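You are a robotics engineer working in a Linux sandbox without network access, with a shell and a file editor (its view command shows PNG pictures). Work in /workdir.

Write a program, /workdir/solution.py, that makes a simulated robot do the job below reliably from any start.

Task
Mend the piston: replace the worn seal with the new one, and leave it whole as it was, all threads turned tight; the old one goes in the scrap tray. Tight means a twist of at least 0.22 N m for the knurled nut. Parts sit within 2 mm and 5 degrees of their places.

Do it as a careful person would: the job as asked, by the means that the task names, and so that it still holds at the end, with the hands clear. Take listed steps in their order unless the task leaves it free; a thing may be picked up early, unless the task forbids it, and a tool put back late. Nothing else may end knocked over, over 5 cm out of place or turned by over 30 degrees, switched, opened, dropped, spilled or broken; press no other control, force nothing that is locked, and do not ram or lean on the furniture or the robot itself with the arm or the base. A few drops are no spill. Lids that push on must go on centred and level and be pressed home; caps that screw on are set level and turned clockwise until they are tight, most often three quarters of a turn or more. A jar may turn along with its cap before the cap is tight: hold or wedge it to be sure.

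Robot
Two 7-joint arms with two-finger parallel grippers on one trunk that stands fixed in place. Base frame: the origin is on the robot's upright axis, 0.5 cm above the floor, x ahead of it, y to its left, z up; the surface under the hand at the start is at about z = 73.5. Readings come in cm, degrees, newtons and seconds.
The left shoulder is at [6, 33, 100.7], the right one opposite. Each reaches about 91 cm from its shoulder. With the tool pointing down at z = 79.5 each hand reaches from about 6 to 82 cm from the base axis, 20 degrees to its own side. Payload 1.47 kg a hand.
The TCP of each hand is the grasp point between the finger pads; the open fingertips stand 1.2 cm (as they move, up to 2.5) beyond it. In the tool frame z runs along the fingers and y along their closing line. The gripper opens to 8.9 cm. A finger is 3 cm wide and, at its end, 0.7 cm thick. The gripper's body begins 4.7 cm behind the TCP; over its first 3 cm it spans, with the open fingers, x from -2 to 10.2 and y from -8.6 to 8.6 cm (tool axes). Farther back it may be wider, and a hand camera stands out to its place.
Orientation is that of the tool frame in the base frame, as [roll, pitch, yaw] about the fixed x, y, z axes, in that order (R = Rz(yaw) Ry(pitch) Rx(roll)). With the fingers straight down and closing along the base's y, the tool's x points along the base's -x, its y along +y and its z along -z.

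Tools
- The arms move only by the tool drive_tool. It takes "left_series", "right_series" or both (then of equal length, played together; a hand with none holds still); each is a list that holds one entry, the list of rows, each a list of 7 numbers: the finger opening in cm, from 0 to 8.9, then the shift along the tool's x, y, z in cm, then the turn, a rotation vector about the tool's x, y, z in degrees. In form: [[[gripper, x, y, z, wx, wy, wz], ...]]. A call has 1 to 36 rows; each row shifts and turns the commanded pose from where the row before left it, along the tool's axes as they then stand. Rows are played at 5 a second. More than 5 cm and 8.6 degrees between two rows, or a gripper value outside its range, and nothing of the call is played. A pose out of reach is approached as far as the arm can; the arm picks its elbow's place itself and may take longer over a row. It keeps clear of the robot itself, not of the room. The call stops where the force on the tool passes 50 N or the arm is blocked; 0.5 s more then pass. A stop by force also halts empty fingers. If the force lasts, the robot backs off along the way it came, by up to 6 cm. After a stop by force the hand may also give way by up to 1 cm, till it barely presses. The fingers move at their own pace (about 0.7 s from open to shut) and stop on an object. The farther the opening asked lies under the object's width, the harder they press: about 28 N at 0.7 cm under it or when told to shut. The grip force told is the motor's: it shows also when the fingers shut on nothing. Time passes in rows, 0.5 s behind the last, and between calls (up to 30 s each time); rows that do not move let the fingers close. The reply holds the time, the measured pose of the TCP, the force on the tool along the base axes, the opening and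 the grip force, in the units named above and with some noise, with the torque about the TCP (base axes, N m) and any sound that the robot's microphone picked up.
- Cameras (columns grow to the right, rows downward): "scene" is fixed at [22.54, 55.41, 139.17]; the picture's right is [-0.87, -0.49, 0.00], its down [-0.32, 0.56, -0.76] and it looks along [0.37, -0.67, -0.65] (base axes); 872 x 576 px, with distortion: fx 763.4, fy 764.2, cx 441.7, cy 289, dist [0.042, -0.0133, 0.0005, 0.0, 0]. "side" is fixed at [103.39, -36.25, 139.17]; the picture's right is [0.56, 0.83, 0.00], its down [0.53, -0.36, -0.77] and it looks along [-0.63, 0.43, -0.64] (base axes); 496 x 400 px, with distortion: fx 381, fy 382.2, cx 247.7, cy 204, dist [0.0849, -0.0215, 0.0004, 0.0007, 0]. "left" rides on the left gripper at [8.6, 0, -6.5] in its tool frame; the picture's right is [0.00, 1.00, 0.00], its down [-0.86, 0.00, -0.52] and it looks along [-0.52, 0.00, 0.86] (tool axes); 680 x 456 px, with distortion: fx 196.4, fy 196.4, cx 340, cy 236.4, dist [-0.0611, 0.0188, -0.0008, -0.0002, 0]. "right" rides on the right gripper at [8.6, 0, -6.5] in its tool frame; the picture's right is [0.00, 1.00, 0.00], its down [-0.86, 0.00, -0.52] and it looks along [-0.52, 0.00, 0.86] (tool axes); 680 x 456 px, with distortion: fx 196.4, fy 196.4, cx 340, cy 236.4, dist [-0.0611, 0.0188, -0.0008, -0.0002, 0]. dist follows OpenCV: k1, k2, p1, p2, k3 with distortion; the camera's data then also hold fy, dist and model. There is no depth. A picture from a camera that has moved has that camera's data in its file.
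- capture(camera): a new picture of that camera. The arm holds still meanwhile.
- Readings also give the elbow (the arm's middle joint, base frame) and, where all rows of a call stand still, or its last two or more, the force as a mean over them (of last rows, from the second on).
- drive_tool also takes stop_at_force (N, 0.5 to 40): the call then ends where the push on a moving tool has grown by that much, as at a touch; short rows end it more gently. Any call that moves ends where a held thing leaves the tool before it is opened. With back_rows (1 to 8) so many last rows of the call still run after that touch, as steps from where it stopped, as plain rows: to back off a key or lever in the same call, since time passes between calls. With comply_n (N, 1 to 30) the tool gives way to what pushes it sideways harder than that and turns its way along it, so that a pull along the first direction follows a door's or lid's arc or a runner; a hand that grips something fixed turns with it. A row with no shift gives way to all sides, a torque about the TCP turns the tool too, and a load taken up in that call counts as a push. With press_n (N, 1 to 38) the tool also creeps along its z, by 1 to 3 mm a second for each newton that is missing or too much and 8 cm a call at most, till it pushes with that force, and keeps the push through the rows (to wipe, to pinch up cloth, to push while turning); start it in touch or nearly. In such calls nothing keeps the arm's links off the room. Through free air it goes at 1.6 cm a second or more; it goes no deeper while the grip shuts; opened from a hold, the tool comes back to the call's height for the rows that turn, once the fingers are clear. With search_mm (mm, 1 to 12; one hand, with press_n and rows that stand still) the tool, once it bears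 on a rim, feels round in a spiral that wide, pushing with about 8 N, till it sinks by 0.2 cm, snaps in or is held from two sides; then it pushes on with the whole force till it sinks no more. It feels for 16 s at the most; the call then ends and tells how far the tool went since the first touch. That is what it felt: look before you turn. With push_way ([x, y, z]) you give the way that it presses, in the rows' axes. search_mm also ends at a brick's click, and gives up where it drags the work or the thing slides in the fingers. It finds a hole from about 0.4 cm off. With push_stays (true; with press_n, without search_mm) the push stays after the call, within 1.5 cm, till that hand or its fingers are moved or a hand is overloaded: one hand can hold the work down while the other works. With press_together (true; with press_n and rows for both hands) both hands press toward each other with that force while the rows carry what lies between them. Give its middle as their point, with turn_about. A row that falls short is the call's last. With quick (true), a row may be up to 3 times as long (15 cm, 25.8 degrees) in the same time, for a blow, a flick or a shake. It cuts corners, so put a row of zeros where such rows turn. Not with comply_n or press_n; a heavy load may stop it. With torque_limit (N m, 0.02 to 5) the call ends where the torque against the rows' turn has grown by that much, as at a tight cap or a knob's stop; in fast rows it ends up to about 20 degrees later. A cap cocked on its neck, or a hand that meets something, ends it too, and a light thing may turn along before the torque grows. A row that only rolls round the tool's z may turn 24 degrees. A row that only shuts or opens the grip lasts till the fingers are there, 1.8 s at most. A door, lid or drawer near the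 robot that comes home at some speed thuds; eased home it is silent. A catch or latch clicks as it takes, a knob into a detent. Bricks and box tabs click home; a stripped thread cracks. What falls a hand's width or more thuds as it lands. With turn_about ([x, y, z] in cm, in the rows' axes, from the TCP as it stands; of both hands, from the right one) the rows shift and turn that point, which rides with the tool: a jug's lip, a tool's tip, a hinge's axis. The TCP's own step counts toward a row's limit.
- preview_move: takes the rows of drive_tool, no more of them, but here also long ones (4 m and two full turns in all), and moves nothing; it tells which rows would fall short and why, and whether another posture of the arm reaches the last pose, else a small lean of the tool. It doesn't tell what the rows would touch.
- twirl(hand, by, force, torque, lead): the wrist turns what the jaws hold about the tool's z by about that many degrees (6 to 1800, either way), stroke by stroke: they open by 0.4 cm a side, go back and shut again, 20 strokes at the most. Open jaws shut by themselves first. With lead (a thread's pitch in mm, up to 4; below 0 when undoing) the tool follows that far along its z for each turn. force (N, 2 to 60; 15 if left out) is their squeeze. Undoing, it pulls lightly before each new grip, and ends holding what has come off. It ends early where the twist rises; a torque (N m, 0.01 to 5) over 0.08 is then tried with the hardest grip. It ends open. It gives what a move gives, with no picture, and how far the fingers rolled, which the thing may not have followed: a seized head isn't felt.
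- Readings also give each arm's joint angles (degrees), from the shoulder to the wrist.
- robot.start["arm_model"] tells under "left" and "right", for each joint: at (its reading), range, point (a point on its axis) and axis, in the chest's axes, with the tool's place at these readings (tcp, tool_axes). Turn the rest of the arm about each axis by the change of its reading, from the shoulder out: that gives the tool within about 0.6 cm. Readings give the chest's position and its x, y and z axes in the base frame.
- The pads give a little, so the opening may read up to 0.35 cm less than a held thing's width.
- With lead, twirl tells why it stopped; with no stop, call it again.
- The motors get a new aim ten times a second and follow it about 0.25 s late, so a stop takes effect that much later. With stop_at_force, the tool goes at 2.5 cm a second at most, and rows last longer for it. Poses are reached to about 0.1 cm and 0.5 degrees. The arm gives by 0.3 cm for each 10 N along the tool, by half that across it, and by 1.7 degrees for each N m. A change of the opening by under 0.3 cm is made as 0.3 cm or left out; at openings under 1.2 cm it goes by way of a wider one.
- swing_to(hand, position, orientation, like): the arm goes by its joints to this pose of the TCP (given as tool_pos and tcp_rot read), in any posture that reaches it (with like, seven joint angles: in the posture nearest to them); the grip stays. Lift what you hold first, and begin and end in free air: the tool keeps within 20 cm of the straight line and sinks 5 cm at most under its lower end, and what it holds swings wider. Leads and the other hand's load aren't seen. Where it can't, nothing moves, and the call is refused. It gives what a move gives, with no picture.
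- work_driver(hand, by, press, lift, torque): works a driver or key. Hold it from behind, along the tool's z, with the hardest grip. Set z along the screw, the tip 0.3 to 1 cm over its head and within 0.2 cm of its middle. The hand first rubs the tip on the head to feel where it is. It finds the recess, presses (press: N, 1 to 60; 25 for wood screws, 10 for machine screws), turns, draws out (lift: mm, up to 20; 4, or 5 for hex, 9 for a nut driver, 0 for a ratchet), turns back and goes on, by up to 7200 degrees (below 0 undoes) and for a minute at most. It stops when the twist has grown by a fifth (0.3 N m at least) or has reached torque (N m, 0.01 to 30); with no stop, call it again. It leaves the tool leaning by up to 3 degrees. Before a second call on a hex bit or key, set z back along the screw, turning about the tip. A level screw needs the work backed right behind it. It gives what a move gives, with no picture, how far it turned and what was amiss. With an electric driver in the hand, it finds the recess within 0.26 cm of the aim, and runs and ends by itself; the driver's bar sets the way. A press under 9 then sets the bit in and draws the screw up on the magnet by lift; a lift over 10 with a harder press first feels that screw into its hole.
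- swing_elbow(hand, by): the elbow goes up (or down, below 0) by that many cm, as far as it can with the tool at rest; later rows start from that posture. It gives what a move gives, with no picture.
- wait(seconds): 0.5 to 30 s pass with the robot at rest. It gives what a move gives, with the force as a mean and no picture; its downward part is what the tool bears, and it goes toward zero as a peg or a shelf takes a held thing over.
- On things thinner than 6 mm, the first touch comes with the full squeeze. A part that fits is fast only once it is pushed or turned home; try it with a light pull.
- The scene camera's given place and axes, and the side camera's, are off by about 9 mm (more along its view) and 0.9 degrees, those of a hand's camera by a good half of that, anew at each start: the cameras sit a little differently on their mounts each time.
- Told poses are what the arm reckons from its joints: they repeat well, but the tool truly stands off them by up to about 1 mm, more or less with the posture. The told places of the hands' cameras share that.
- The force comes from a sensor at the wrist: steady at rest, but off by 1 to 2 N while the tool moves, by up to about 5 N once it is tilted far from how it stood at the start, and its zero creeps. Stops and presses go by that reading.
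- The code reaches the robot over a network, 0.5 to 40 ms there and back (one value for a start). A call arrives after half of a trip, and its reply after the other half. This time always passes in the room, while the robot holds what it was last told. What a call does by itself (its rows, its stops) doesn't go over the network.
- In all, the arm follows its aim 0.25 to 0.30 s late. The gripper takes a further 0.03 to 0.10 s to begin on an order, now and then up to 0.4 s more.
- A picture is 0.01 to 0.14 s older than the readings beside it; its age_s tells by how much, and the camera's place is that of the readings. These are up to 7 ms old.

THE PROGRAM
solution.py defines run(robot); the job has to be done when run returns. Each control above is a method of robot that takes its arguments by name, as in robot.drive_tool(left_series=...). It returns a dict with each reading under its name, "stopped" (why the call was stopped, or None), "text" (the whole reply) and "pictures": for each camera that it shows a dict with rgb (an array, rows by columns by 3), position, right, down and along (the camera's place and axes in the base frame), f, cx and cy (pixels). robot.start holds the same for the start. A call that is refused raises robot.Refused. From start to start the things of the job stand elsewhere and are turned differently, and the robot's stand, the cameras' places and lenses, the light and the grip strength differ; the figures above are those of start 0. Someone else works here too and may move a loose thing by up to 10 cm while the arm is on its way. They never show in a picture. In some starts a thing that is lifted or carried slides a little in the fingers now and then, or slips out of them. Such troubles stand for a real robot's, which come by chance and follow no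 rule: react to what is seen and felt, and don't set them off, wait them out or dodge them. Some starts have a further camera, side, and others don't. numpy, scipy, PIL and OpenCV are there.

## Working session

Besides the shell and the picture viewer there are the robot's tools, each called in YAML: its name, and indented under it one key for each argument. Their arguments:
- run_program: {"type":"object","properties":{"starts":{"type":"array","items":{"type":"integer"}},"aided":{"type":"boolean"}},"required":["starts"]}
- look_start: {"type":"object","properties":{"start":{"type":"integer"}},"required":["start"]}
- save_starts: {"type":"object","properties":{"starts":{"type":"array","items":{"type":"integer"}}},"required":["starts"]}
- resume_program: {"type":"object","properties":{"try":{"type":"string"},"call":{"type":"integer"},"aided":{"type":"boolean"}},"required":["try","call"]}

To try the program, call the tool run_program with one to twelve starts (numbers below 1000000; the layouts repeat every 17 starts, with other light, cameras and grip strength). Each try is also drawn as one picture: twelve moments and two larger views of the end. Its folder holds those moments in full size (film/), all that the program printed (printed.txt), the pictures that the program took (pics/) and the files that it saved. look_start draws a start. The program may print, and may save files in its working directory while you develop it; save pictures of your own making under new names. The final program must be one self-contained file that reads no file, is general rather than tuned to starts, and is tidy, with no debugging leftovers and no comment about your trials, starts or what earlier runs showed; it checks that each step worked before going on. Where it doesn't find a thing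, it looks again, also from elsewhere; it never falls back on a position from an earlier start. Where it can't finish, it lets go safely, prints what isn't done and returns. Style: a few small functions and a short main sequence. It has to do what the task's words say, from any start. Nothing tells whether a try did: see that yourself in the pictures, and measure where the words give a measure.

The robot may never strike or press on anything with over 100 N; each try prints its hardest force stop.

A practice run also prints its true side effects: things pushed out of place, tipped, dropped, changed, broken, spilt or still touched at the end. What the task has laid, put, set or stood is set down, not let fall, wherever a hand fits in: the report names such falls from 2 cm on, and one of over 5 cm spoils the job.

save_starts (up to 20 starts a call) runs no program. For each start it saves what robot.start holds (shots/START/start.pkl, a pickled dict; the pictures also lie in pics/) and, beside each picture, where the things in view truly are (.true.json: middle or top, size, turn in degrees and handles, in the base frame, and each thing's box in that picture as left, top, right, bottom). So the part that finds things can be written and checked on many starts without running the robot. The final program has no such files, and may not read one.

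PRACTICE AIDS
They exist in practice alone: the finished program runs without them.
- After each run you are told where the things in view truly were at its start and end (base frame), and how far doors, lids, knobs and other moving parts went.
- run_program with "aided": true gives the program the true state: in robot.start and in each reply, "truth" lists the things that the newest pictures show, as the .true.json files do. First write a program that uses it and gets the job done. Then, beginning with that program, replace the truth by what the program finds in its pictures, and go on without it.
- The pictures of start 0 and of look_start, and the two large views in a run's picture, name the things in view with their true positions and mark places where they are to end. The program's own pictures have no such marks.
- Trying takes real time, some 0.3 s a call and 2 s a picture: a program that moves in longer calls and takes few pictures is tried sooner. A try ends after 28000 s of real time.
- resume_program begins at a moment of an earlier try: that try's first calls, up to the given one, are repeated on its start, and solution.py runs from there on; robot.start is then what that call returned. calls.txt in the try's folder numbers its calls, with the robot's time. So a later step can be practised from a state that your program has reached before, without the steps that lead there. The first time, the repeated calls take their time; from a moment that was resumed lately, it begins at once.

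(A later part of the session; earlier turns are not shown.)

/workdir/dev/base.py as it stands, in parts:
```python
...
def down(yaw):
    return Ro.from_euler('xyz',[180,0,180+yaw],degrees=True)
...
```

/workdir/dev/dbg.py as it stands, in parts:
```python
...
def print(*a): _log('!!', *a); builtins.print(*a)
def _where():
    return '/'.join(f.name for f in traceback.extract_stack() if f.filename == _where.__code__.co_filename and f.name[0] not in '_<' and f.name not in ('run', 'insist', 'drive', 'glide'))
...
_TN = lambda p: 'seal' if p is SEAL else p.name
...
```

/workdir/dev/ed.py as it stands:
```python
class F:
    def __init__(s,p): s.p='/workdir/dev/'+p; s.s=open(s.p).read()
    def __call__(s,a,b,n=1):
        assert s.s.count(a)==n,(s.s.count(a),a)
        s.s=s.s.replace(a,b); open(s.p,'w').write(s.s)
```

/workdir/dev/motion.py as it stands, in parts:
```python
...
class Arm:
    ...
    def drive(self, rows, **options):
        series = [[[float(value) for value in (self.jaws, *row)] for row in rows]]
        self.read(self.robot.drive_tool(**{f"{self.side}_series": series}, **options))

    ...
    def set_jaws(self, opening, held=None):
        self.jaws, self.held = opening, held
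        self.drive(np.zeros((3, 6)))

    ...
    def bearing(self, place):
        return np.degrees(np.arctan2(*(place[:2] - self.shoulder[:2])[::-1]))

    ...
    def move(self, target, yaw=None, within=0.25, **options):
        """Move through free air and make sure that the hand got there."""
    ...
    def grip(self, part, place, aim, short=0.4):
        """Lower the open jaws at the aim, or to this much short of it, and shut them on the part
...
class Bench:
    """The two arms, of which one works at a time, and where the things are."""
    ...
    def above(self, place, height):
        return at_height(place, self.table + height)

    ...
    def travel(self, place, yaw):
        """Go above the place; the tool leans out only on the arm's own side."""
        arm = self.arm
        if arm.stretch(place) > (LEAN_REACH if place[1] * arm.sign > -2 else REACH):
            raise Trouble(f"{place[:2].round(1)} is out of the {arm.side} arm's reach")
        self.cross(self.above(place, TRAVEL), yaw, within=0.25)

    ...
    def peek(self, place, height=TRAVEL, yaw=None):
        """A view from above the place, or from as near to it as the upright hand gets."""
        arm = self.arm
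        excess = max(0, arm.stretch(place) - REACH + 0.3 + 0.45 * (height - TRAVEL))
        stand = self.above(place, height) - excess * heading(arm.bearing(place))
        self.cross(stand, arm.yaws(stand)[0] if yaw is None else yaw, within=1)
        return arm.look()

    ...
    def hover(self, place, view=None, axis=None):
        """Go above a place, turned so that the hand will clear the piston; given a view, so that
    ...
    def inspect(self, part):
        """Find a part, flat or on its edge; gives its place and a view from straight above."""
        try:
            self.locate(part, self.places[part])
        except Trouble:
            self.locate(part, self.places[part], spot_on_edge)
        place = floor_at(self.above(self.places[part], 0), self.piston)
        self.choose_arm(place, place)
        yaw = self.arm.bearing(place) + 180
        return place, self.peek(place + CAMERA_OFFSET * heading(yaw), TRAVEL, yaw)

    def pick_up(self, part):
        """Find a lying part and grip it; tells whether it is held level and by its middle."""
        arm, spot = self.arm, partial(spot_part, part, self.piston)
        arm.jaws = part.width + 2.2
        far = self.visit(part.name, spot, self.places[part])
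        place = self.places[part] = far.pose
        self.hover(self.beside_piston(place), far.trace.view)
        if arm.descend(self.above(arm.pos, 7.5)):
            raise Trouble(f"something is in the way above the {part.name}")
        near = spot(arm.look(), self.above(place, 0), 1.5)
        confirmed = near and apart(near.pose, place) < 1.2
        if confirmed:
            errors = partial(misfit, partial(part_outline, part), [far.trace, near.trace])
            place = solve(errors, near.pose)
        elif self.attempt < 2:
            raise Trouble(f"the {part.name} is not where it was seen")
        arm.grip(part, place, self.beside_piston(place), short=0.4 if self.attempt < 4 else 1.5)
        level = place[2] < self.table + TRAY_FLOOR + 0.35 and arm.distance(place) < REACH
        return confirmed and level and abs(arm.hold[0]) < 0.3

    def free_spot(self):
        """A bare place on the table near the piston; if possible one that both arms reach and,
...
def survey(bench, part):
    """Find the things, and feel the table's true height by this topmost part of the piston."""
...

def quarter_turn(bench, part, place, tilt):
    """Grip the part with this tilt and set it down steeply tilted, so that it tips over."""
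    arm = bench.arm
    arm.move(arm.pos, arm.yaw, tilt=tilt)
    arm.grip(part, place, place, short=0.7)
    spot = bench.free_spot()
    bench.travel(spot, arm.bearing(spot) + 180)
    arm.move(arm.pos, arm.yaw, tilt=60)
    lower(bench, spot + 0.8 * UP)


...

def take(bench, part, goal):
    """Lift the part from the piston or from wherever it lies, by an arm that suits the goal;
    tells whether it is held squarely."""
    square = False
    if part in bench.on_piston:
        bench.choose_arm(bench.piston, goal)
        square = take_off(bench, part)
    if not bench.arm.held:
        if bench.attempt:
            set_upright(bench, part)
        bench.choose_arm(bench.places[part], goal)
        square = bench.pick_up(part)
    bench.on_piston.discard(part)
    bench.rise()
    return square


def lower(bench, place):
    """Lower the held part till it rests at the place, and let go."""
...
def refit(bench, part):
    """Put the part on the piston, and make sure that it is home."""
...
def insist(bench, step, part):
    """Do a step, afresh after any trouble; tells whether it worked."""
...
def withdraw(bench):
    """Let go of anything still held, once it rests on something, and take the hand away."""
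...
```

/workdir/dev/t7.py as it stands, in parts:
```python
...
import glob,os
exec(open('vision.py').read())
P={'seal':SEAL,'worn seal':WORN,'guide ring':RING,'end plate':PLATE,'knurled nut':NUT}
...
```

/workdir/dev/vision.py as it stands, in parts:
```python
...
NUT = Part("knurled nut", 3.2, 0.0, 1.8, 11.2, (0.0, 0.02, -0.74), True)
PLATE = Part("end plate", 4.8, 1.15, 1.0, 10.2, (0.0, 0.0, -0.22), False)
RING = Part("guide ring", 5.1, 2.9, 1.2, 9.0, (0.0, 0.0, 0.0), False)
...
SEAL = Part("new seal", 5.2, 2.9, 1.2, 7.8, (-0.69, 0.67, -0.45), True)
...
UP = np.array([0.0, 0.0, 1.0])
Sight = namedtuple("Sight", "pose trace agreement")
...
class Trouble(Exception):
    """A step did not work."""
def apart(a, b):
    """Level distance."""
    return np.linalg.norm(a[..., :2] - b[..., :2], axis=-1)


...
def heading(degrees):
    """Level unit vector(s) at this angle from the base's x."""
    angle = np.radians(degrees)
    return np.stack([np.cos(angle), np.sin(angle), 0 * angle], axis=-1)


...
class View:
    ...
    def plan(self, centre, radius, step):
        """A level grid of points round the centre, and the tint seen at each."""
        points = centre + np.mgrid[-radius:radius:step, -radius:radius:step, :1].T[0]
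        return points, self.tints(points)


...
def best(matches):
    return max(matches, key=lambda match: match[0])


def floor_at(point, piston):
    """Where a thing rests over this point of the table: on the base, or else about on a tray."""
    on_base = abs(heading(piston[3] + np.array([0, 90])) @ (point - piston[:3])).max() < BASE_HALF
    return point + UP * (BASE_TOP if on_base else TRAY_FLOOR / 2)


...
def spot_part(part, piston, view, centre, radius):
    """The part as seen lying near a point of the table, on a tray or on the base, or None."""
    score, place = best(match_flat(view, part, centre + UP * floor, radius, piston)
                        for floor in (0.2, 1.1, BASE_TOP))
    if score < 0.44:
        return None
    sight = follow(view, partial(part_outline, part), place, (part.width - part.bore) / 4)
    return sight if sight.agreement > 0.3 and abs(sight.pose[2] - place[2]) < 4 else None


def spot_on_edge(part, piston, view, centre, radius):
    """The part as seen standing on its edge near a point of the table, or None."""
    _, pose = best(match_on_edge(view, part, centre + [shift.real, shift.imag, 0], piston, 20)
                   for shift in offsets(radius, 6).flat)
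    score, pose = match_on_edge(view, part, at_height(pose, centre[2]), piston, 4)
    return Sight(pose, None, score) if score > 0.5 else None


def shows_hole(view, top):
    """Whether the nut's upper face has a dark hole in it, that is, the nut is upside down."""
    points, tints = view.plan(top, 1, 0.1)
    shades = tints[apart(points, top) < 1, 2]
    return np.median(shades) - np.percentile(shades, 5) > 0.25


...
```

View /workdir/tmp/a.png

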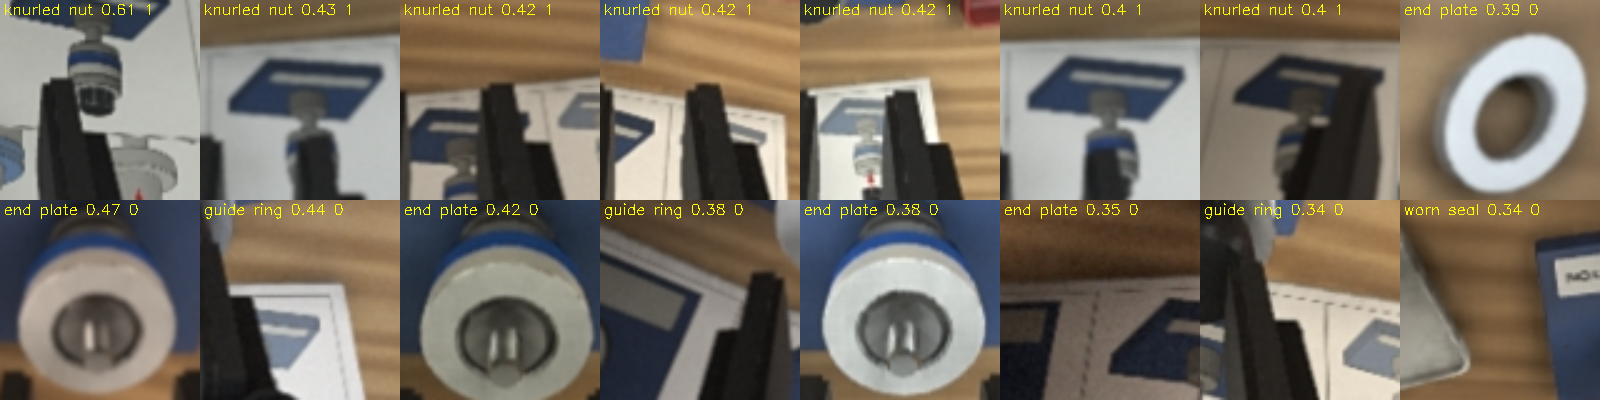

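```bash
cd /workdir/dev && python - <<'EOF'
from ed import F
v=F('vision.py')
v('''on a tray or on the base, or None."""
    score, place = best(match_flat''','''on a tray or on the base, or None.
    Any dark round patch looks rather like the nut, so a wide search for it is stricter."""
    score, place = best(match_flat''')
v("    if score < 0.44:","    if score < (0.62 if part is NUT and radius > 15 else 0.44):")
v("    return Sight(pose, None, score) if score > 0.5 else None\n\n\ndef shows","    return Sight(pose, None, score) if score > 0.46 else None\n\n\ndef shows")
v('''def shows_hole(view, top):
    """Whether the nut's upper face has a dark hole in it, that is, the nut is upside down."""
    points, tints = view.plan(top, 1, 0.1)
    shades = tints[apart(points, top) < 1, 2]
    return np.median(shades) - np.percentile(shades, 5) > 0.25
''','''def shows_hole(view, place):
    """Whether the nut that lies at this place shows its dark hole, and so is upside down."""
    points, tints = view.plan(place + UP * NUT.height, 1, 0.1)
    shades = tints[apart(points, place) < 1, 2]
    return np.median(shades) - np.percentile(shades, 5) > 0.22
''')
m=F('motion.py')
i=m.s.index('def quarter_turn'); j=m.s.index('def take(bench')
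m(m.s[i:j],'''def tip_over(bench):
    """Set the held part down steeply tilted, so that it comes to rest a quarter turn on."""
    arm, spot = bench.arm, bench.free_spot()
    bench.travel(spot, arm.bearing(spot) + 180)
    arm.move(arm.pos, arm.yaw, tilt=60)
    lower(bench, spot + 0.8 * UP)


def set_upright(bench, part):
    """Turn a part that may have fallen till it lies flat and, if it is the nut, hole down."""
    for _ in range(5):
        view = bench.inspect(part)
        arm, near = bench.arm, bench.above(bench.places[part], 0)
        arm.jaws = part.width + 2.2
        standing = spot_on_edge(part, bench.piston, view, near, 0)
        lying = spot_part(part, bench.piston, view, near, 3)
        if standing:
            place = standing.pose[:3] - 1.1 * UP
            bench.hover(place, axis=standing.pose[3])
            arm.grip(part, place, place)
        elif part is NUT and lying and shows_hole(view, lying.pose):
            place = floor_at(bench.above(lying.pose, 0), bench.piston)
            bench.hover(place, view)
            arm.move(arm.pos, arm.yaw, tilt=-20)
            arm.grip(part, place, place + 0.5 * heading(arm.yaw) - 0.2 * UP, short=0.7)
        else:
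            return
        tip_over(bench)
    raise Trouble(f"the {part.name} does not come to lie the right way up")


''')
m('''        """Find a part, flat or on its edge; gives its place and a view from straight above."""''','''        """Find a part, flat or on its edge, and view it from straight above."""''')
m('''        place = floor_at(self.above(self.places[part], 0), self.piston)
''','''        place = self.places[part]
''')
m("        return place, self.peek(place + CAMERA","        return self.peek(place + CAMERA")
EOF
cat > turn2.py <<'EOF'


# ---- test: go on from a moment at which the nut has fallen ----
def _run(robot):
    b = Bench(robot); p = b.arms[0].pos.copy(); survey(b, PLATE); b.on_piston = {PLATE, RING, SEAL}; b.places[NUT] = p
    def step(b, part):
        if not b.attempt: raise Trouble('resumed')
        refit(b, part)
    print(insist(b, step, NUT)); withdraw(b)
EOF
cat vision.py motion.py dbg.py turn2.py > ../solution.py; python -m py_compile ../solution.py; awk 'length>100' vision.py motion.py
```

```text
(no output)
```

resume_program:
  try: "023_start203"
  call: 257
  aided: true

```text
start 203: the program crashed; ended at 641 s after 38 calls; force stops 0; side effects: none; picture: runs/025_start203/film.png
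truly, at the start (base frame, cm): filler piston middle [68.8, 3.9, 80.1], turned -87.0 degrees; seal middle [54.1, -21.3, 75.1], turned -86.0 degrees; guide ring middle [68.8, 3.9, 83.7], turned -87.0 degrees; end plate middle [68.8, 3.9, 84.8], turned -87.0 degrees; knurled nut middle [68.8, 3.9, 86.2], turned -87.0 degrees; worn seal middle [68.8, 3.9, 82.5], turned -87.0 degrees; scrap tray top [59.8, 21.5, 74.5], turned -89.0 degrees; scrap tray middle [59.8, 21.5, 75.6], turned -89.0 degrees; service tray middle [54.1, -21.3, 74.7], turned -86.0 degrees
truly, at the end (base frame, cm): filler piston middle [68.8, 3.9, 80.1], turned -87.0 degrees; seal middle [68.8, 3.9, 82.5], turned -63.0 degrees; guide ring middle [68.8, 3.9, 83.7], turned -90.0 degrees; end plate middle [68.9, 3.9, 84.8], turned -86.0 degrees; knurled nut middle [53.6, -3.8, 75.8], turned 90.0 degrees; worn seal middle [59.5, 21.5, 75.1], turned -74.0 degrees; scrap tray top [59.8, 21.5, 74.5], turned -89.0 degrees; piston leaflet middle [88.5, 3.8, 87.4], turned -92.0 degrees; scrap tray middle [59.8, 21.5, 75.6], turned -89.0 degrees; service tray middle [54.1, -21.3, 74.7], turned -86.0 degrees
Traceback (most recent call last):
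  File "solution.py", line 1005, in run
    try: _run(_Spy(robot))
         ~~~~^^^^^^^^^^^^^
  File "solution.py", line 1011, in _run
    b = Bench(robot); p = b.arms[0].pos.copy(); survey(b, PLATE); b.on_piston = {PLATE, RING, SEAL}; b.places[NUT] = p
                                                ~~~~~~^^^^^^^^^^
  File "solution.py", line 731, in survey
    bench.locate(SEAL)
    ~~~~~~~~~~~~^^^^^^
  File "solution.py", line 584, in locate
    self.places[part] = self.search(part.name, partial(spot, part, self.piston), near).pose[:3]
                        ~~~~~~~~~~~^^^^^^^^^^^^^^^^^^^^^^^^^^^^^^^^^^^^^^^^^^^^^^^^^^^
  File "solution.py", line 581, in search
    raise Trouble(f"the {name} is nowhere to be seen")
<run_path>.Trouble: the new seal is nowhere to be seen
```

```bash
cd /workdir && cat > dev/tail.sh <<'EOF'
#!/bin/bash
awk -v p="$2" '$0~p{f=1} f' /workdir/runs/$1/trace.txt | grep -v 'match_\|spot_piston\|peek/\|rise/\|travel/\|park\|fit_mount' | sed 's#put_aside/take/##; s#refit/take/##; s#scrap/take/##; s/ j7 [-0-9.]*//; s/; the commanded pose.*//; s/Tz [-0-9.]* //; s/set_upright/su/; s/ (\(left\|right\) hand)//; s/array//g' | cut -c1-${4:-150} | head -${3:-40}
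EOF
chmod +x dev/tail.sh; dev/tail.sh 025_start203 resumed 60
```

```text
(no output)
```

```bash
cd /workdir/dev && python - <<'EOF'
from ed import F
t=F('turn2.py')
t("p = b.arms[0].pos.copy(); survey(b, PLATE); b.on_piston","p = b.arms[0].pos.copy()\n    with suppress(Trouble): survey(b, PLATE)\n    b.on_piston")
EOF
cat vision.py motion.py dbg.py turn2.py > ../solution.py
```

```text
(no output)
```

resume_program:
  try: "023_start203"
  call: 257
  aided: true

```text
start 203: the program ran to its end; ended at 1028 s after 119 calls; force stops 0; side effects: none; picture: runs/026_start203/film.png
truly, at the start (base frame, cm): filler piston middle [68.8, 3.9, 80.1], turned -87.0 degrees; seal middle [54.1, -21.3, 75.1], turned -86.0 degrees; guide ring middle [68.8, 3.9, 83.7], turned -87.0 degrees; end plate middle [68.8, 3.9, 84.8], turned -87.0 degrees; knurled nut middle [68.8, 3.9, 86.2], turned -87.0 degrees; worn seal middle [68.8, 3.9, 82.5], turned -87.0 degrees; scrap tray top [59.8, 21.5, 74.5], turned -89.0 degrees; scrap tray middle [59.8, 21.5, 75.6], turned -89.0 degrees; service tray middle [54.1, -21.3, 74.7], turned -86.0 degrees
truly, at the end (base frame, cm): filler piston middle [68.8, 3.9, 80.1], turned -87.0 degrees; seal middle [68.8, 3.9, 82.5], turned -63.0 degrees; guide ring middle [68.8, 3.9, 83.7], turned -90.0 degrees; end plate middle [68.9, 3.9, 84.8], turned -87.0 degrees; knurled nut middle [68.8, 3.9, 86.2], turned 11.0 degrees; worn seal middle [59.5, 21.5, 75.1], turned -74.0 degrees; scrap tray top [59.8, 21.5, 74.5], turned -89.0 degrees; service tray middle [54.1, -21.3, 74.7], turned -86.0 degrees; scrap tray middle [59.8, 21.5, 75.6], turned -89.0 degrees
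Trouble: resumed.
The nut took a twist of 0.39 N m.
True
```

```bash
cd /workdir && dev/tail.sh 026_start203 resumed 70
```

```text
!! Trouble: resumed.
   > spot_on_edge ('knurled nut', (([53.76, -3.79, 76.04,  4.  ]), 0.56))
   > spot_on_edge ('knurled nut', (([53.51, -3.79, 76.04,  0.  ]), 0.73))
   > spot_part ('knurled nut', None)
70 788.0 step/su/grip/descend r [53.56, -3.86, 77.74] [179.8, -0.1, 1.2] F [-0.4, 0.1, -0.1] w 5.36 gf 0.0 
71 789.5 step/su/grip/set_jaws r [53.56, -3.86, 77.74] [179.8, -0.1, 1.2] F [-0.4, 0.1, -0.3] w 3.32 gf 27.7 
   > grip ('knurled nut', 'hold', ([-0.05, -0.  ,  2.8 ]), 'err', ([-0.09,  0.  ,  0.04]))
      {'knurled nut': ([56.7, 3.9, 93.9], -89.0, 90)}
76 809.2 step/su/tip_over/move r [55.28, 3.59, 90.59] [-179.7, -59.9, 36.5] F [-0.4, -0.3, 0.0] w 3.32 gf 28.3 
77 815.3 step/su/tip_over/lower/descend r [53.31, 2.17, 78.22] [-179.8, -59.9, 36.5] F [-0.2, -0.3, 0.0] w 3.32 gf 28.1 
78 817.5 step/su/tip_over/lower/descend r [53.45, 2.22, 76.71] [-179.8, -59.9, 36.5] F [0.0, -0.5, 1.1] w 3.32 gf 28.1 row 9: touch
79 818.5 step/su/tip_over/lower/descend/nudge r [53.32, 2.18, 76.69] [-179.9, -60.2, 36.6] F [-1.0, -1.1, 3.7] w 3.32 gf 27.6 
80 819.8 step/su/tip_over/lower/set_jaws r [53.31, 2.23, 76.57] [-179.9, -60.3, 36.7] F [-1.2, 1.0, 2.9] w 4.2 gf 0.0 
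      {'knurled nut': ([54.3, 3.2, 75.0], 38.0, 0)}
   > spot_on_edge ('knurled nut', None)
   > spot_part ('knurled nut', (([54.27,  3.14, 74.97]), 0.67))
   > shows_hole False
   > spot_part ('knurled nut', (([54.42,  3.17, 73.99]), 0.9))
91 860.9 step/pick_up/descend l [54.42, 3.12, 81.75] [-179.7, -0.1, -176.6] F [1.3, -0.6, 0.0] w 5.4 gf 0.0 
   > spot_part ('knurled nut', (([54.44,  3.17, 74.04]), 0.92))
93 863.9 step/pick_up/grip/descend l [54.48, 3.17, 76.8] [-179.7, -0.1, -176.6] F [1.3, -0.4, -0.2] w 5.4 gf 0.1 
94 865.4 step/pick_up/grip/set_jaws l [54.41, 3.15, 76.78] [-179.7, 0.2, -176.6] F [1.4, -0.3, -0.1] w 3.4 gf 27.7 
   > grip ('knurled nut', 'hold', ([0.12, 0.  , 2.63]), 'err', ([ 0.06, -0.03,  0.07]))
      {'knurled nut': ([68.7, 3.8, 88.9], 45.0, 0)}
99 876.8 step/refit/slip_on/descend l [68.97, 3.89, 89.78] [179.8, 0.1, -170.0] F [1.4, -0.6, 0.2] w 3.4 gf 28.1 
100 878.6 step/refit/slip_on/descend l [68.98, 3.89, 88.57] [179.8, 0.1, -170.0] F [1.7, 0.0, 0.0] w 3.4 gf 27.6 row 6: touch
101 879.5 step/refit/slip_on/descend/nudge l [68.98, 3.89, 88.57] [179.8, 0.1, -170.0] F [0.8, 0.3, 2.7] w 3.4 gf 28.2 
102 884.8 step/refit/slip_on/wiggle l [68.99, 3.91, 88.57] [-179.7, -0.2, -169.9] F [1.0, 0.5, 2.5] w 3.36 gf 27.6 
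103 885.7 step/refit/slip_on/push/nudge l [68.98, 3.91, 88.57] [-179.5, -0.2, -169.9] F [-0.9, 1.2, 4.7] w 3.36 gf 27.5 
104 948.1 step/refit/tighten/twirl l [68.85, 3.79, 88.25] [180.0, 0.0, 169.3] F [1.5, -0.1, 0.1] w 5.08 gf 0.1  fingers rolled: 920.0 strokes: 6
105 1005.0 step/refit/tighten/twirl l [68.81, 3.89, 88.13] [-179.9, 0.9, -32.5] F [1.1, -0.3, -0.2] w 5.12 gf 0.1 the twist at the wrist rose to the t
106 1006.1 step/refit/tighten/set_jaws l [68.81, 3.89, 88.13] [-179.9, 0.9, -32.5] F [1.1, -0.1, -0.2] w 5.12 gf 0.0 
107 1007.3 step/refit/tighten l [68.81, 3.84, 88.19] [-179.4, 0.4, 12.6] F [1.1, -0.5, -0.2] w 5.12 gf 0.1 
108 1008.6 step/refit/tighten/set_jaws l [68.83, 3.85, 88.17] [-179.4, 0.4, 12.6] F [1.5, -1.6, 0.0] w 3.4 gf 27.5 
109 1009.5 step/refit/tighten l [68.86, 3.86, 88.16] [-179.5, 0.3, 10.7] F [1.6, -1.4, 0.0] w 3.4 gf 28.1 
!! The nut took a twist of 0.39 N m.
110 1010.8 step/refit/set_jaws l [68.82, 3.85, 88.16] [-179.5, 0.6, 10.0] F [1.3, -0.7, 0.2] w 4.6 gf 0.0 
      {'end plate': ([68.9, 3.9, 84.8], -87.0, 0), 'knurled nut': ([68.8, 3.9, 86.2], 11.0, 0)}
115 1021.9 step/refit/feel_top/descend l [68.85, 3.94, 89.71] [-180.0, -0.3, -169.9] F [1.2, -0.7, 0.5] w 1.6 gf 0.0 row 6: touch
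116 1022.9 step/refit/feel_top/descend/nudge l [68.85, 3.94, 89.71] [-180.0, -0.2, -169.9] F [0.1, -0.1, 3.1] w 1.6 gf 0.0 
   > feel_top knurled nut -0.03 axis err [ 0.05 -0.01]
!! True
```

```bash
cd /workdir/dev && cat > inj3.py <<'EOF'


# ---- recovery test: the harness lets go, with the hand tilted, above the place of a set-down or pick-up ----
_cnt = {}; _lower = lower
def lower(b, place):
    a = b.arm
    if not hasattr(_lower, 'rng'): _lower.rng = np.random.default_rng(int(abs(a.robot.start['left_tool_pos'][0] * 1000 + a.robot.start['right_tool_pos'][1] * 100)) + _SEED)
    key = a.held.name
    if 'tip_over' in _where() or _cnt.get(key, 0) >= _N.get(key, 0): return _lower(b, place)
    _cnt[key] = _cnt.get(key, 0) + 1; part, j = a.held, a.jaws; r = _lower.rng
    a.move(a.pos, a.bearing(a.pos) + 180 + r.uniform(-35, 35)); a.move(a.pos, a.yaw, tilt=r.uniform(45, 80) if part is NUT else r.uniform(78, 84))
    a.move(b.above(a.pos, r.uniform(9.5, 13)))
    a.set_jaws(part.width + 0.8); a.drive(np.zeros((8, 6))); b.peek(place)
    print('fell to', key, _T[_TN(part)])
    a.set_jaws(j, held=part)
EOF
(cat vision.py motion.py dbg.py; echo "_SEED=1; _N={'knurled nut':2}"; cat inj3.py) > ../solution.py; python -m py_compile ../solution.py
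```

```text
(no output)
```

run_program:
  starts: [202,210,211,212,213,214]
  aided: true

```text
start 202: the program ran to its end; ended at 1234 s after 359 calls; force stops 0; side effects: none; picture: runs/027_start202/film.png
truly, at the start (base frame, cm): filler piston middle [43.8, 17.9, 79.2], turned -75.0 degrees; seal middle [48.3, -6.7, 74.3], turned -105.0 degrees; guide ring middle [43.8, 17.9, 82.9], turned -75.0 degrees; end plate middle [43.8, 17.9, 84.0], turned -75.0 degrees; knurled nut middle [43.8, 17.9, 85.4], turned -75.0 degrees; worn seal middle [43.8, 17.9, 81.7], turned -75.0 degrees; scrap tray top [47.2, 33.9, 73.7], turned -80.0 degrees; service tray middle [48.3, -6.7, 73.9], turned -105.0 degrees; scrap tray middle [47.2, 33.9, 74.8], turned -80.0 degrees; piston leaflet middle [75.9, 15.5, 86.6], turned -83.0 degrees
truly, at the end (base frame, cm): filler piston middle [43.8, 17.9, 79.2], turned -75.0 degrees; seal middle [48.3, -6.7, 74.3], turned -105.0 degrees; guide ring middle [43.8, 17.9, 82.9], turned -75.0 degrees; end plate middle [43.8, 17.9, 84.0], turned -74.0 degrees; knurled nut middle [31.2, 2.3, 74.9], turned -46.0 degrees; worn seal middle [43.8, 17.9, 81.7], turned -75.0 degrees; scrap tray top [47.2, 33.9, 73.7], turned -80.0 degrees; scrap tray middle [47.2, 33.9, 74.8], turned -80.0 degrees; service tray middle [48.3, -6.7, 73.9], turned -105.0 degrees
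fell to knurled nut ([33.5, 7.9, 74.2], -148.0, 0)
Trouble: the knurled nut is not in the fingers.
fell to knurled nut ([32.0, 0.1, 75.0], 30.0, 90)
Trouble: the knurled nut is not in the fingers.
Trouble: the knurled nut does not come to rest where it should.
Trouble: the knurled nut does not come to rest where it should.
Trouble: the knurled nut does not come to rest where it should.
Trouble: the knurled nut does not come to rest where it should.
Trouble: the knurled nut does not come to rest where it should.
Trouble: the knurled nut does not come to rest where it should.
Trouble: the knurled nut does not come to rest where it should.
Not done: put aside the knurled nut, put aside the end plate, put aside the guide ring, scrap the worn seal, refit the new seal, refit the guide ring, refit the end plate, refit the knurled nut.

start 210: the program ran to its end; ended at 911 s after 324 calls; force stops 0; side effects: none; picture: runs/027_start210/film.png
truly, at the start (base frame, cm): filler piston middle [60.6, 0.6, 79.5], turned -88.0 degrees; seal middle [44.8, -21.6, 74.6], turned -93.0 degrees; guide ring middle [60.6, 0.6, 83.1], turned -88.0 degrees; end plate middle [60.6, 0.6, 84.2], turned -88.0 degrees; knurled nut middle [60.6, 0.6, 85.6], turned -88.0 degrees; worn seal middle [60.6, 0.6, 82.0], turned -88.0 degrees; scrap tray top [56.7, 20.5, 74.0], turned -131.0 degrees; service tray middle [44.8, -21.6, 74.2], turned -93.0 degrees; scrap tray middle [56.7, 20.5, 75.1], turned -131.0 degrees
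truly, at the end (base frame, cm): filler piston middle [60.6, 0.6, 79.5], turned -88.0 degrees; seal middle [60.6, 0.7, 81.9], turned -79.0 degrees; guide ring middle [60.6, 0.6, 83.1], turned -97.0 degrees; end plate middle [60.6, 0.6, 84.2], turned -96.0 degrees; knurled nut middle [60.6, 0.6, 85.6], turned 6.0 degrees; worn seal middle [56.5, 20.4, 74.6], turned -72.0 degrees; scrap tray top [56.7, 20.5, 74.0], turned -131.0 degrees; service tray middle [44.8, -21.5, 74.2], turned -93.0 degrees; scrap tray middle [56.7, 20.5, 75.1], turned -131.0 degrees
fell to knurled nut ([38.6, 0.2, 74.5], 111.0, 0)
Trouble: the knurled nut is not in the fingers.
fell to knurled nut ([38.6, 0.2, 74.5], 111.0, 0)
Trouble: the knurled nut is not in the fingers.
Trouble: the knurled nut is not in the fingers.
The nut took a twist of 0.38 N m.
The piston is mended.

start 211: the program ran to its end; ended at 898 s after 319 calls; force stops 0; side effects: none; picture: runs/027_start211/film.png
truly, at the start (base frame, cm): filler piston middle [62.3, 10.5, 79.4], turned -81.0 degrees; seal middle [53.5, -13.4, 74.4], turned -78.0 degrees; guide ring middle [62.3, 10.5, 83.0], turned -81.0 degrees; end plate middle [62.3, 10.5, 84.1], turned -81.0 degrees; knurled nut middle [62.3, 10.5, 85.5], turned -81.0 degrees; worn seal middle [62.3, 10.5, 81.8], turned -81.0 degrees; scrap tray top [58.8, 32.2, 73.8], turned -118.0 degrees; scrap tray middle [58.8, 32.2, 74.9], turned -118.0 degrees; service tray middle [53.5, -13.4, 74.0], turned -78.0 degrees
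truly, at the end (base frame, cm): filler piston middle [62.3, 10.5, 79.4], turned -81.0 degrees; seal middle [62.4, 10.5, 81.8], turned -62.0 degrees; guide ring middle [62.4, 10.5, 83.0], turned -84.0 degrees; end plate middle [62.4, 10.6, 84.1], turned -82.0 degrees; knurled nut middle [62.3, 10.5, 85.5], turned -69.0 degrees; worn seal middle [58.5, 32.3, 74.4], turned -60.0 degrees; scrap tray top [58.8, 32.2, 73.8], turned -118.0 degrees; scrap tray middle [58.8, 32.2, 74.9], turned -118.0 degrees; service tray middle [53.5, -13.4, 74.0], turned -78.0 degrees
fell to knurled nut ([40.1, 9.5, 74.3], -112.0, 0)
Trouble: the knurled nut is not in the fingers.
fell to knurled nut ([40.1, 9.5, 74.3], -112.0, 0)
Trouble: the knurled nut is not in the fingers.
The nut took a twist of 0.37 N m.
The piston is mended.

start 212: the program ran to its end; ended at 1485 s after 474 calls; force stops 0; side effects: none; picture: runs/027_start212/film.png
truly, at the start (base frame, cm): filler piston middle [55.8, 5.9, 79.4], turned -81.0 degrees; seal middle [58.9, -21.7, 74.4], turned -94.0 degrees; guide ring middle [55.8, 5.9, 83.0], turned -81.0 degrees; end plate middle [55.8, 5.9, 84.1], turned -81.0 degrees; knurled nut middle [55.8, 5.9, 85.5], turned -81.0 degrees; worn seal middle [55.8, 5.9, 81.8], turned -81.0 degrees; scrap tray top [56.0, 23.9, 73.8], turned -71.0 degrees; service tray middle [58.9, -21.7, 74.0], turned -94.0 degrees; scrap tray middle [56.0, 23.9, 74.9], turned -71.0 degrees
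truly, at the end (base frame, cm): filler piston middle [55.8, 5.9, 79.4], turned -81.0 degrees; seal middle [55.9, 5.9, 81.8], turned -75.0 degrees; guide ring middle [55.9, 5.9, 83.0], turned -82.0 degrees; end plate middle [55.8, 5.9, 84.1], turned -82.0 degrees; knurled nut middle [55.8, 5.9, 85.5], turned -107.0 degrees; worn seal middle [56.0, 23.8, 74.4], turned -63.0 degrees; scrap tray top [56.1, 23.8, 73.8], turned -71.0 degrees; scrap tray middle [56.1, 23.8, 74.9], turned -71.0 degrees; service tray middle [58.9, -21.7, 74.0], turned -94.0 degrees
fell to knurled nut ([42.6, 5.3, 74.3], -174.0, 180)
Trouble: the knurled nut is not in the fingers.
fell to knurled nut ([39.4, 12.4, 74.3], 91.0, 180)
Trouble: the knurled nut is not in the fingers.
Trouble: the knurled nut does not come to lie the right way up.
The nut took a twist of 0.37 N m.
The piston is mended.

start 213: the program ran to its end; ended at 1975 s after 283 calls; force stops 0; side effects: none; picture: runs/027_start213/film.png
truly, at the start (base frame, cm): filler piston middle [50.0, -2.0, 79.4], turned -76.0 degrees; seal middle [51.3, -28.0, 74.5], turned -84.0 degrees; guide ring middle [50.0, -2.0, 83.1], turned -76.0 degrees; end plate middle [50.0, -2.0, 84.2], turned -76.0 degrees; knurled nut middle [50.0, -2.0, 85.6], turned -76.0 degrees; worn seal middle [50.0, -2.0, 81.9], turned -76.0 degrees; scrap tray top [63.1, 12.6, 73.9], turned -101.0 degrees; service tray middle [51.3, -28.0, 74.1], turned -84.0 degrees; scrap tray middle [63.1, 12.6, 75.0], turned -101.0 degrees
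truly, at the end (base frame, cm): filler piston middle [50.0, -2.0, 79.4], turned -76.0 degrees; seal middle [51.3, -28.0, 74.5], turned -84.0 degrees; guide ring middle [50.0, -2.0, 83.1], turned -76.0 degrees; end plate middle [50.0, -2.0, 84.2], turned -75.0 degrees; knurled nut middle [15.0, 9.0, 6.2], turned -27.0 degrees; worn seal middle [50.0, -2.0, 81.9], turned -76.0 degrees; scrap tray top [63.1, 12.6, 73.9], turned -101.0 degrees; service tray middle [51.3, -28.0, 74.1], turned -84.0 degrees
fell to knurled nut ([45.8, 9.9, 74.4], -99.0, 0)
Trouble: the knurled nut is not in the fingers.
fell to knurled nut ([15.0, 9.0, 6.2], -27.0, 90)
Trouble: the knurled nut is not in the fingers.
Trouble: the knurled nut is nowhere to be seen.
Trouble: the knurled nut is nowhere to be seen.
Trouble: the knurled nut is nowhere to be seen.
Trouble: the knurled nut is nowhere to be seen.
Trouble: the knurled nut is nowhere to be seen.
Trouble: the knurled nut is nowhere to be seen.
Trouble: the knurled nut is nowhere to be seen.
Not done: put aside the knurled nut, put aside the end plate, put aside the guide ring, scrap the worn seal, refit the new seal, refit the guide ring, refit the end plate, refit the knurled nut.

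start 214: the program ran to its end; ended at 2059 s after 299 calls; force stops 0; side effects: wj nut on the floor; picture: runs/027_start214/film.png
truly, at the start (base frame, cm): filler piston middle [45.2, -0.6, 79.2], turned -71.0 degrees; seal middle [47.3, -25.2, 74.3], turned -88.0 degrees; guide ring middle [45.2, -0.6, 82.9], turned -71.0 degrees; end plate middle [45.2, -0.6, 84.0], turned -71.0 degrees; knurled nut middle [45.2, -0.6, 85.4], turned -71.0 degrees; worn seal middle [45.2, -0.6, 81.7], turned -71.0 degrees; scrap tray top [57.6, 17.2, 73.7], turned -87.0 degrees; service tray middle [47.3, -25.2, 73.9], turned -88.0 degrees; scrap tray middle [57.6, 17.2, 74.8], turned -87.0 degrees
truly, at the end (base frame, cm): filler piston middle [45.2, -0.6, 79.2], turned -71.0 degrees; seal middle [47.3, -25.2, 74.3], turned -88.0 degrees; guide ring middle [45.2, -0.6, 82.9], turned -71.0 degrees; end plate middle [45.2, -0.7, 84.0], turned -71.0 degrees; knurled nut middle [-79.0, 221.0, 1.0], turned -29.0 degrees; worn seal middle [45.2, -0.6, 81.7], turned -71.0 degrees; scrap tray top [57.6, 17.2, 73.7], turned -87.0 degrees; service tray middle [47.3, -25.2, 73.9], turned -88.0 degrees; scrap tray middle [57.6, 17.2, 74.8], turned -87.0 degrees
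fell to knurled nut ([35.4, -6.7, 74.2], 175.0, 0)
Trouble: the knurled nut is not in the fingers.
fell to knurled nut ([-79.0, 221.0, 1.0], -29.0, 90)
Trouble: the knurled nut is not in the fingers.
Trouble: the knurled nut is nowhere to be seen.
Trouble: the knurled nut is nowhere to be seen.
Trouble: the knurled nut is nowhere to be seen.
Trouble: the knurled nut is nowhere to be seen.
Trouble: the knurled nut is nowhere to be seen.
Trouble: the knurled nut is nowhere to be seen.
Trouble: the knurled nut is nowhere to be seen.
Not done: put aside the knurled nut, put aside the end plate, put aside the guide ring, scrap the worn seal, refit the new seal, refit the guide ring, refit the end plate, refit the knurled nut.
```

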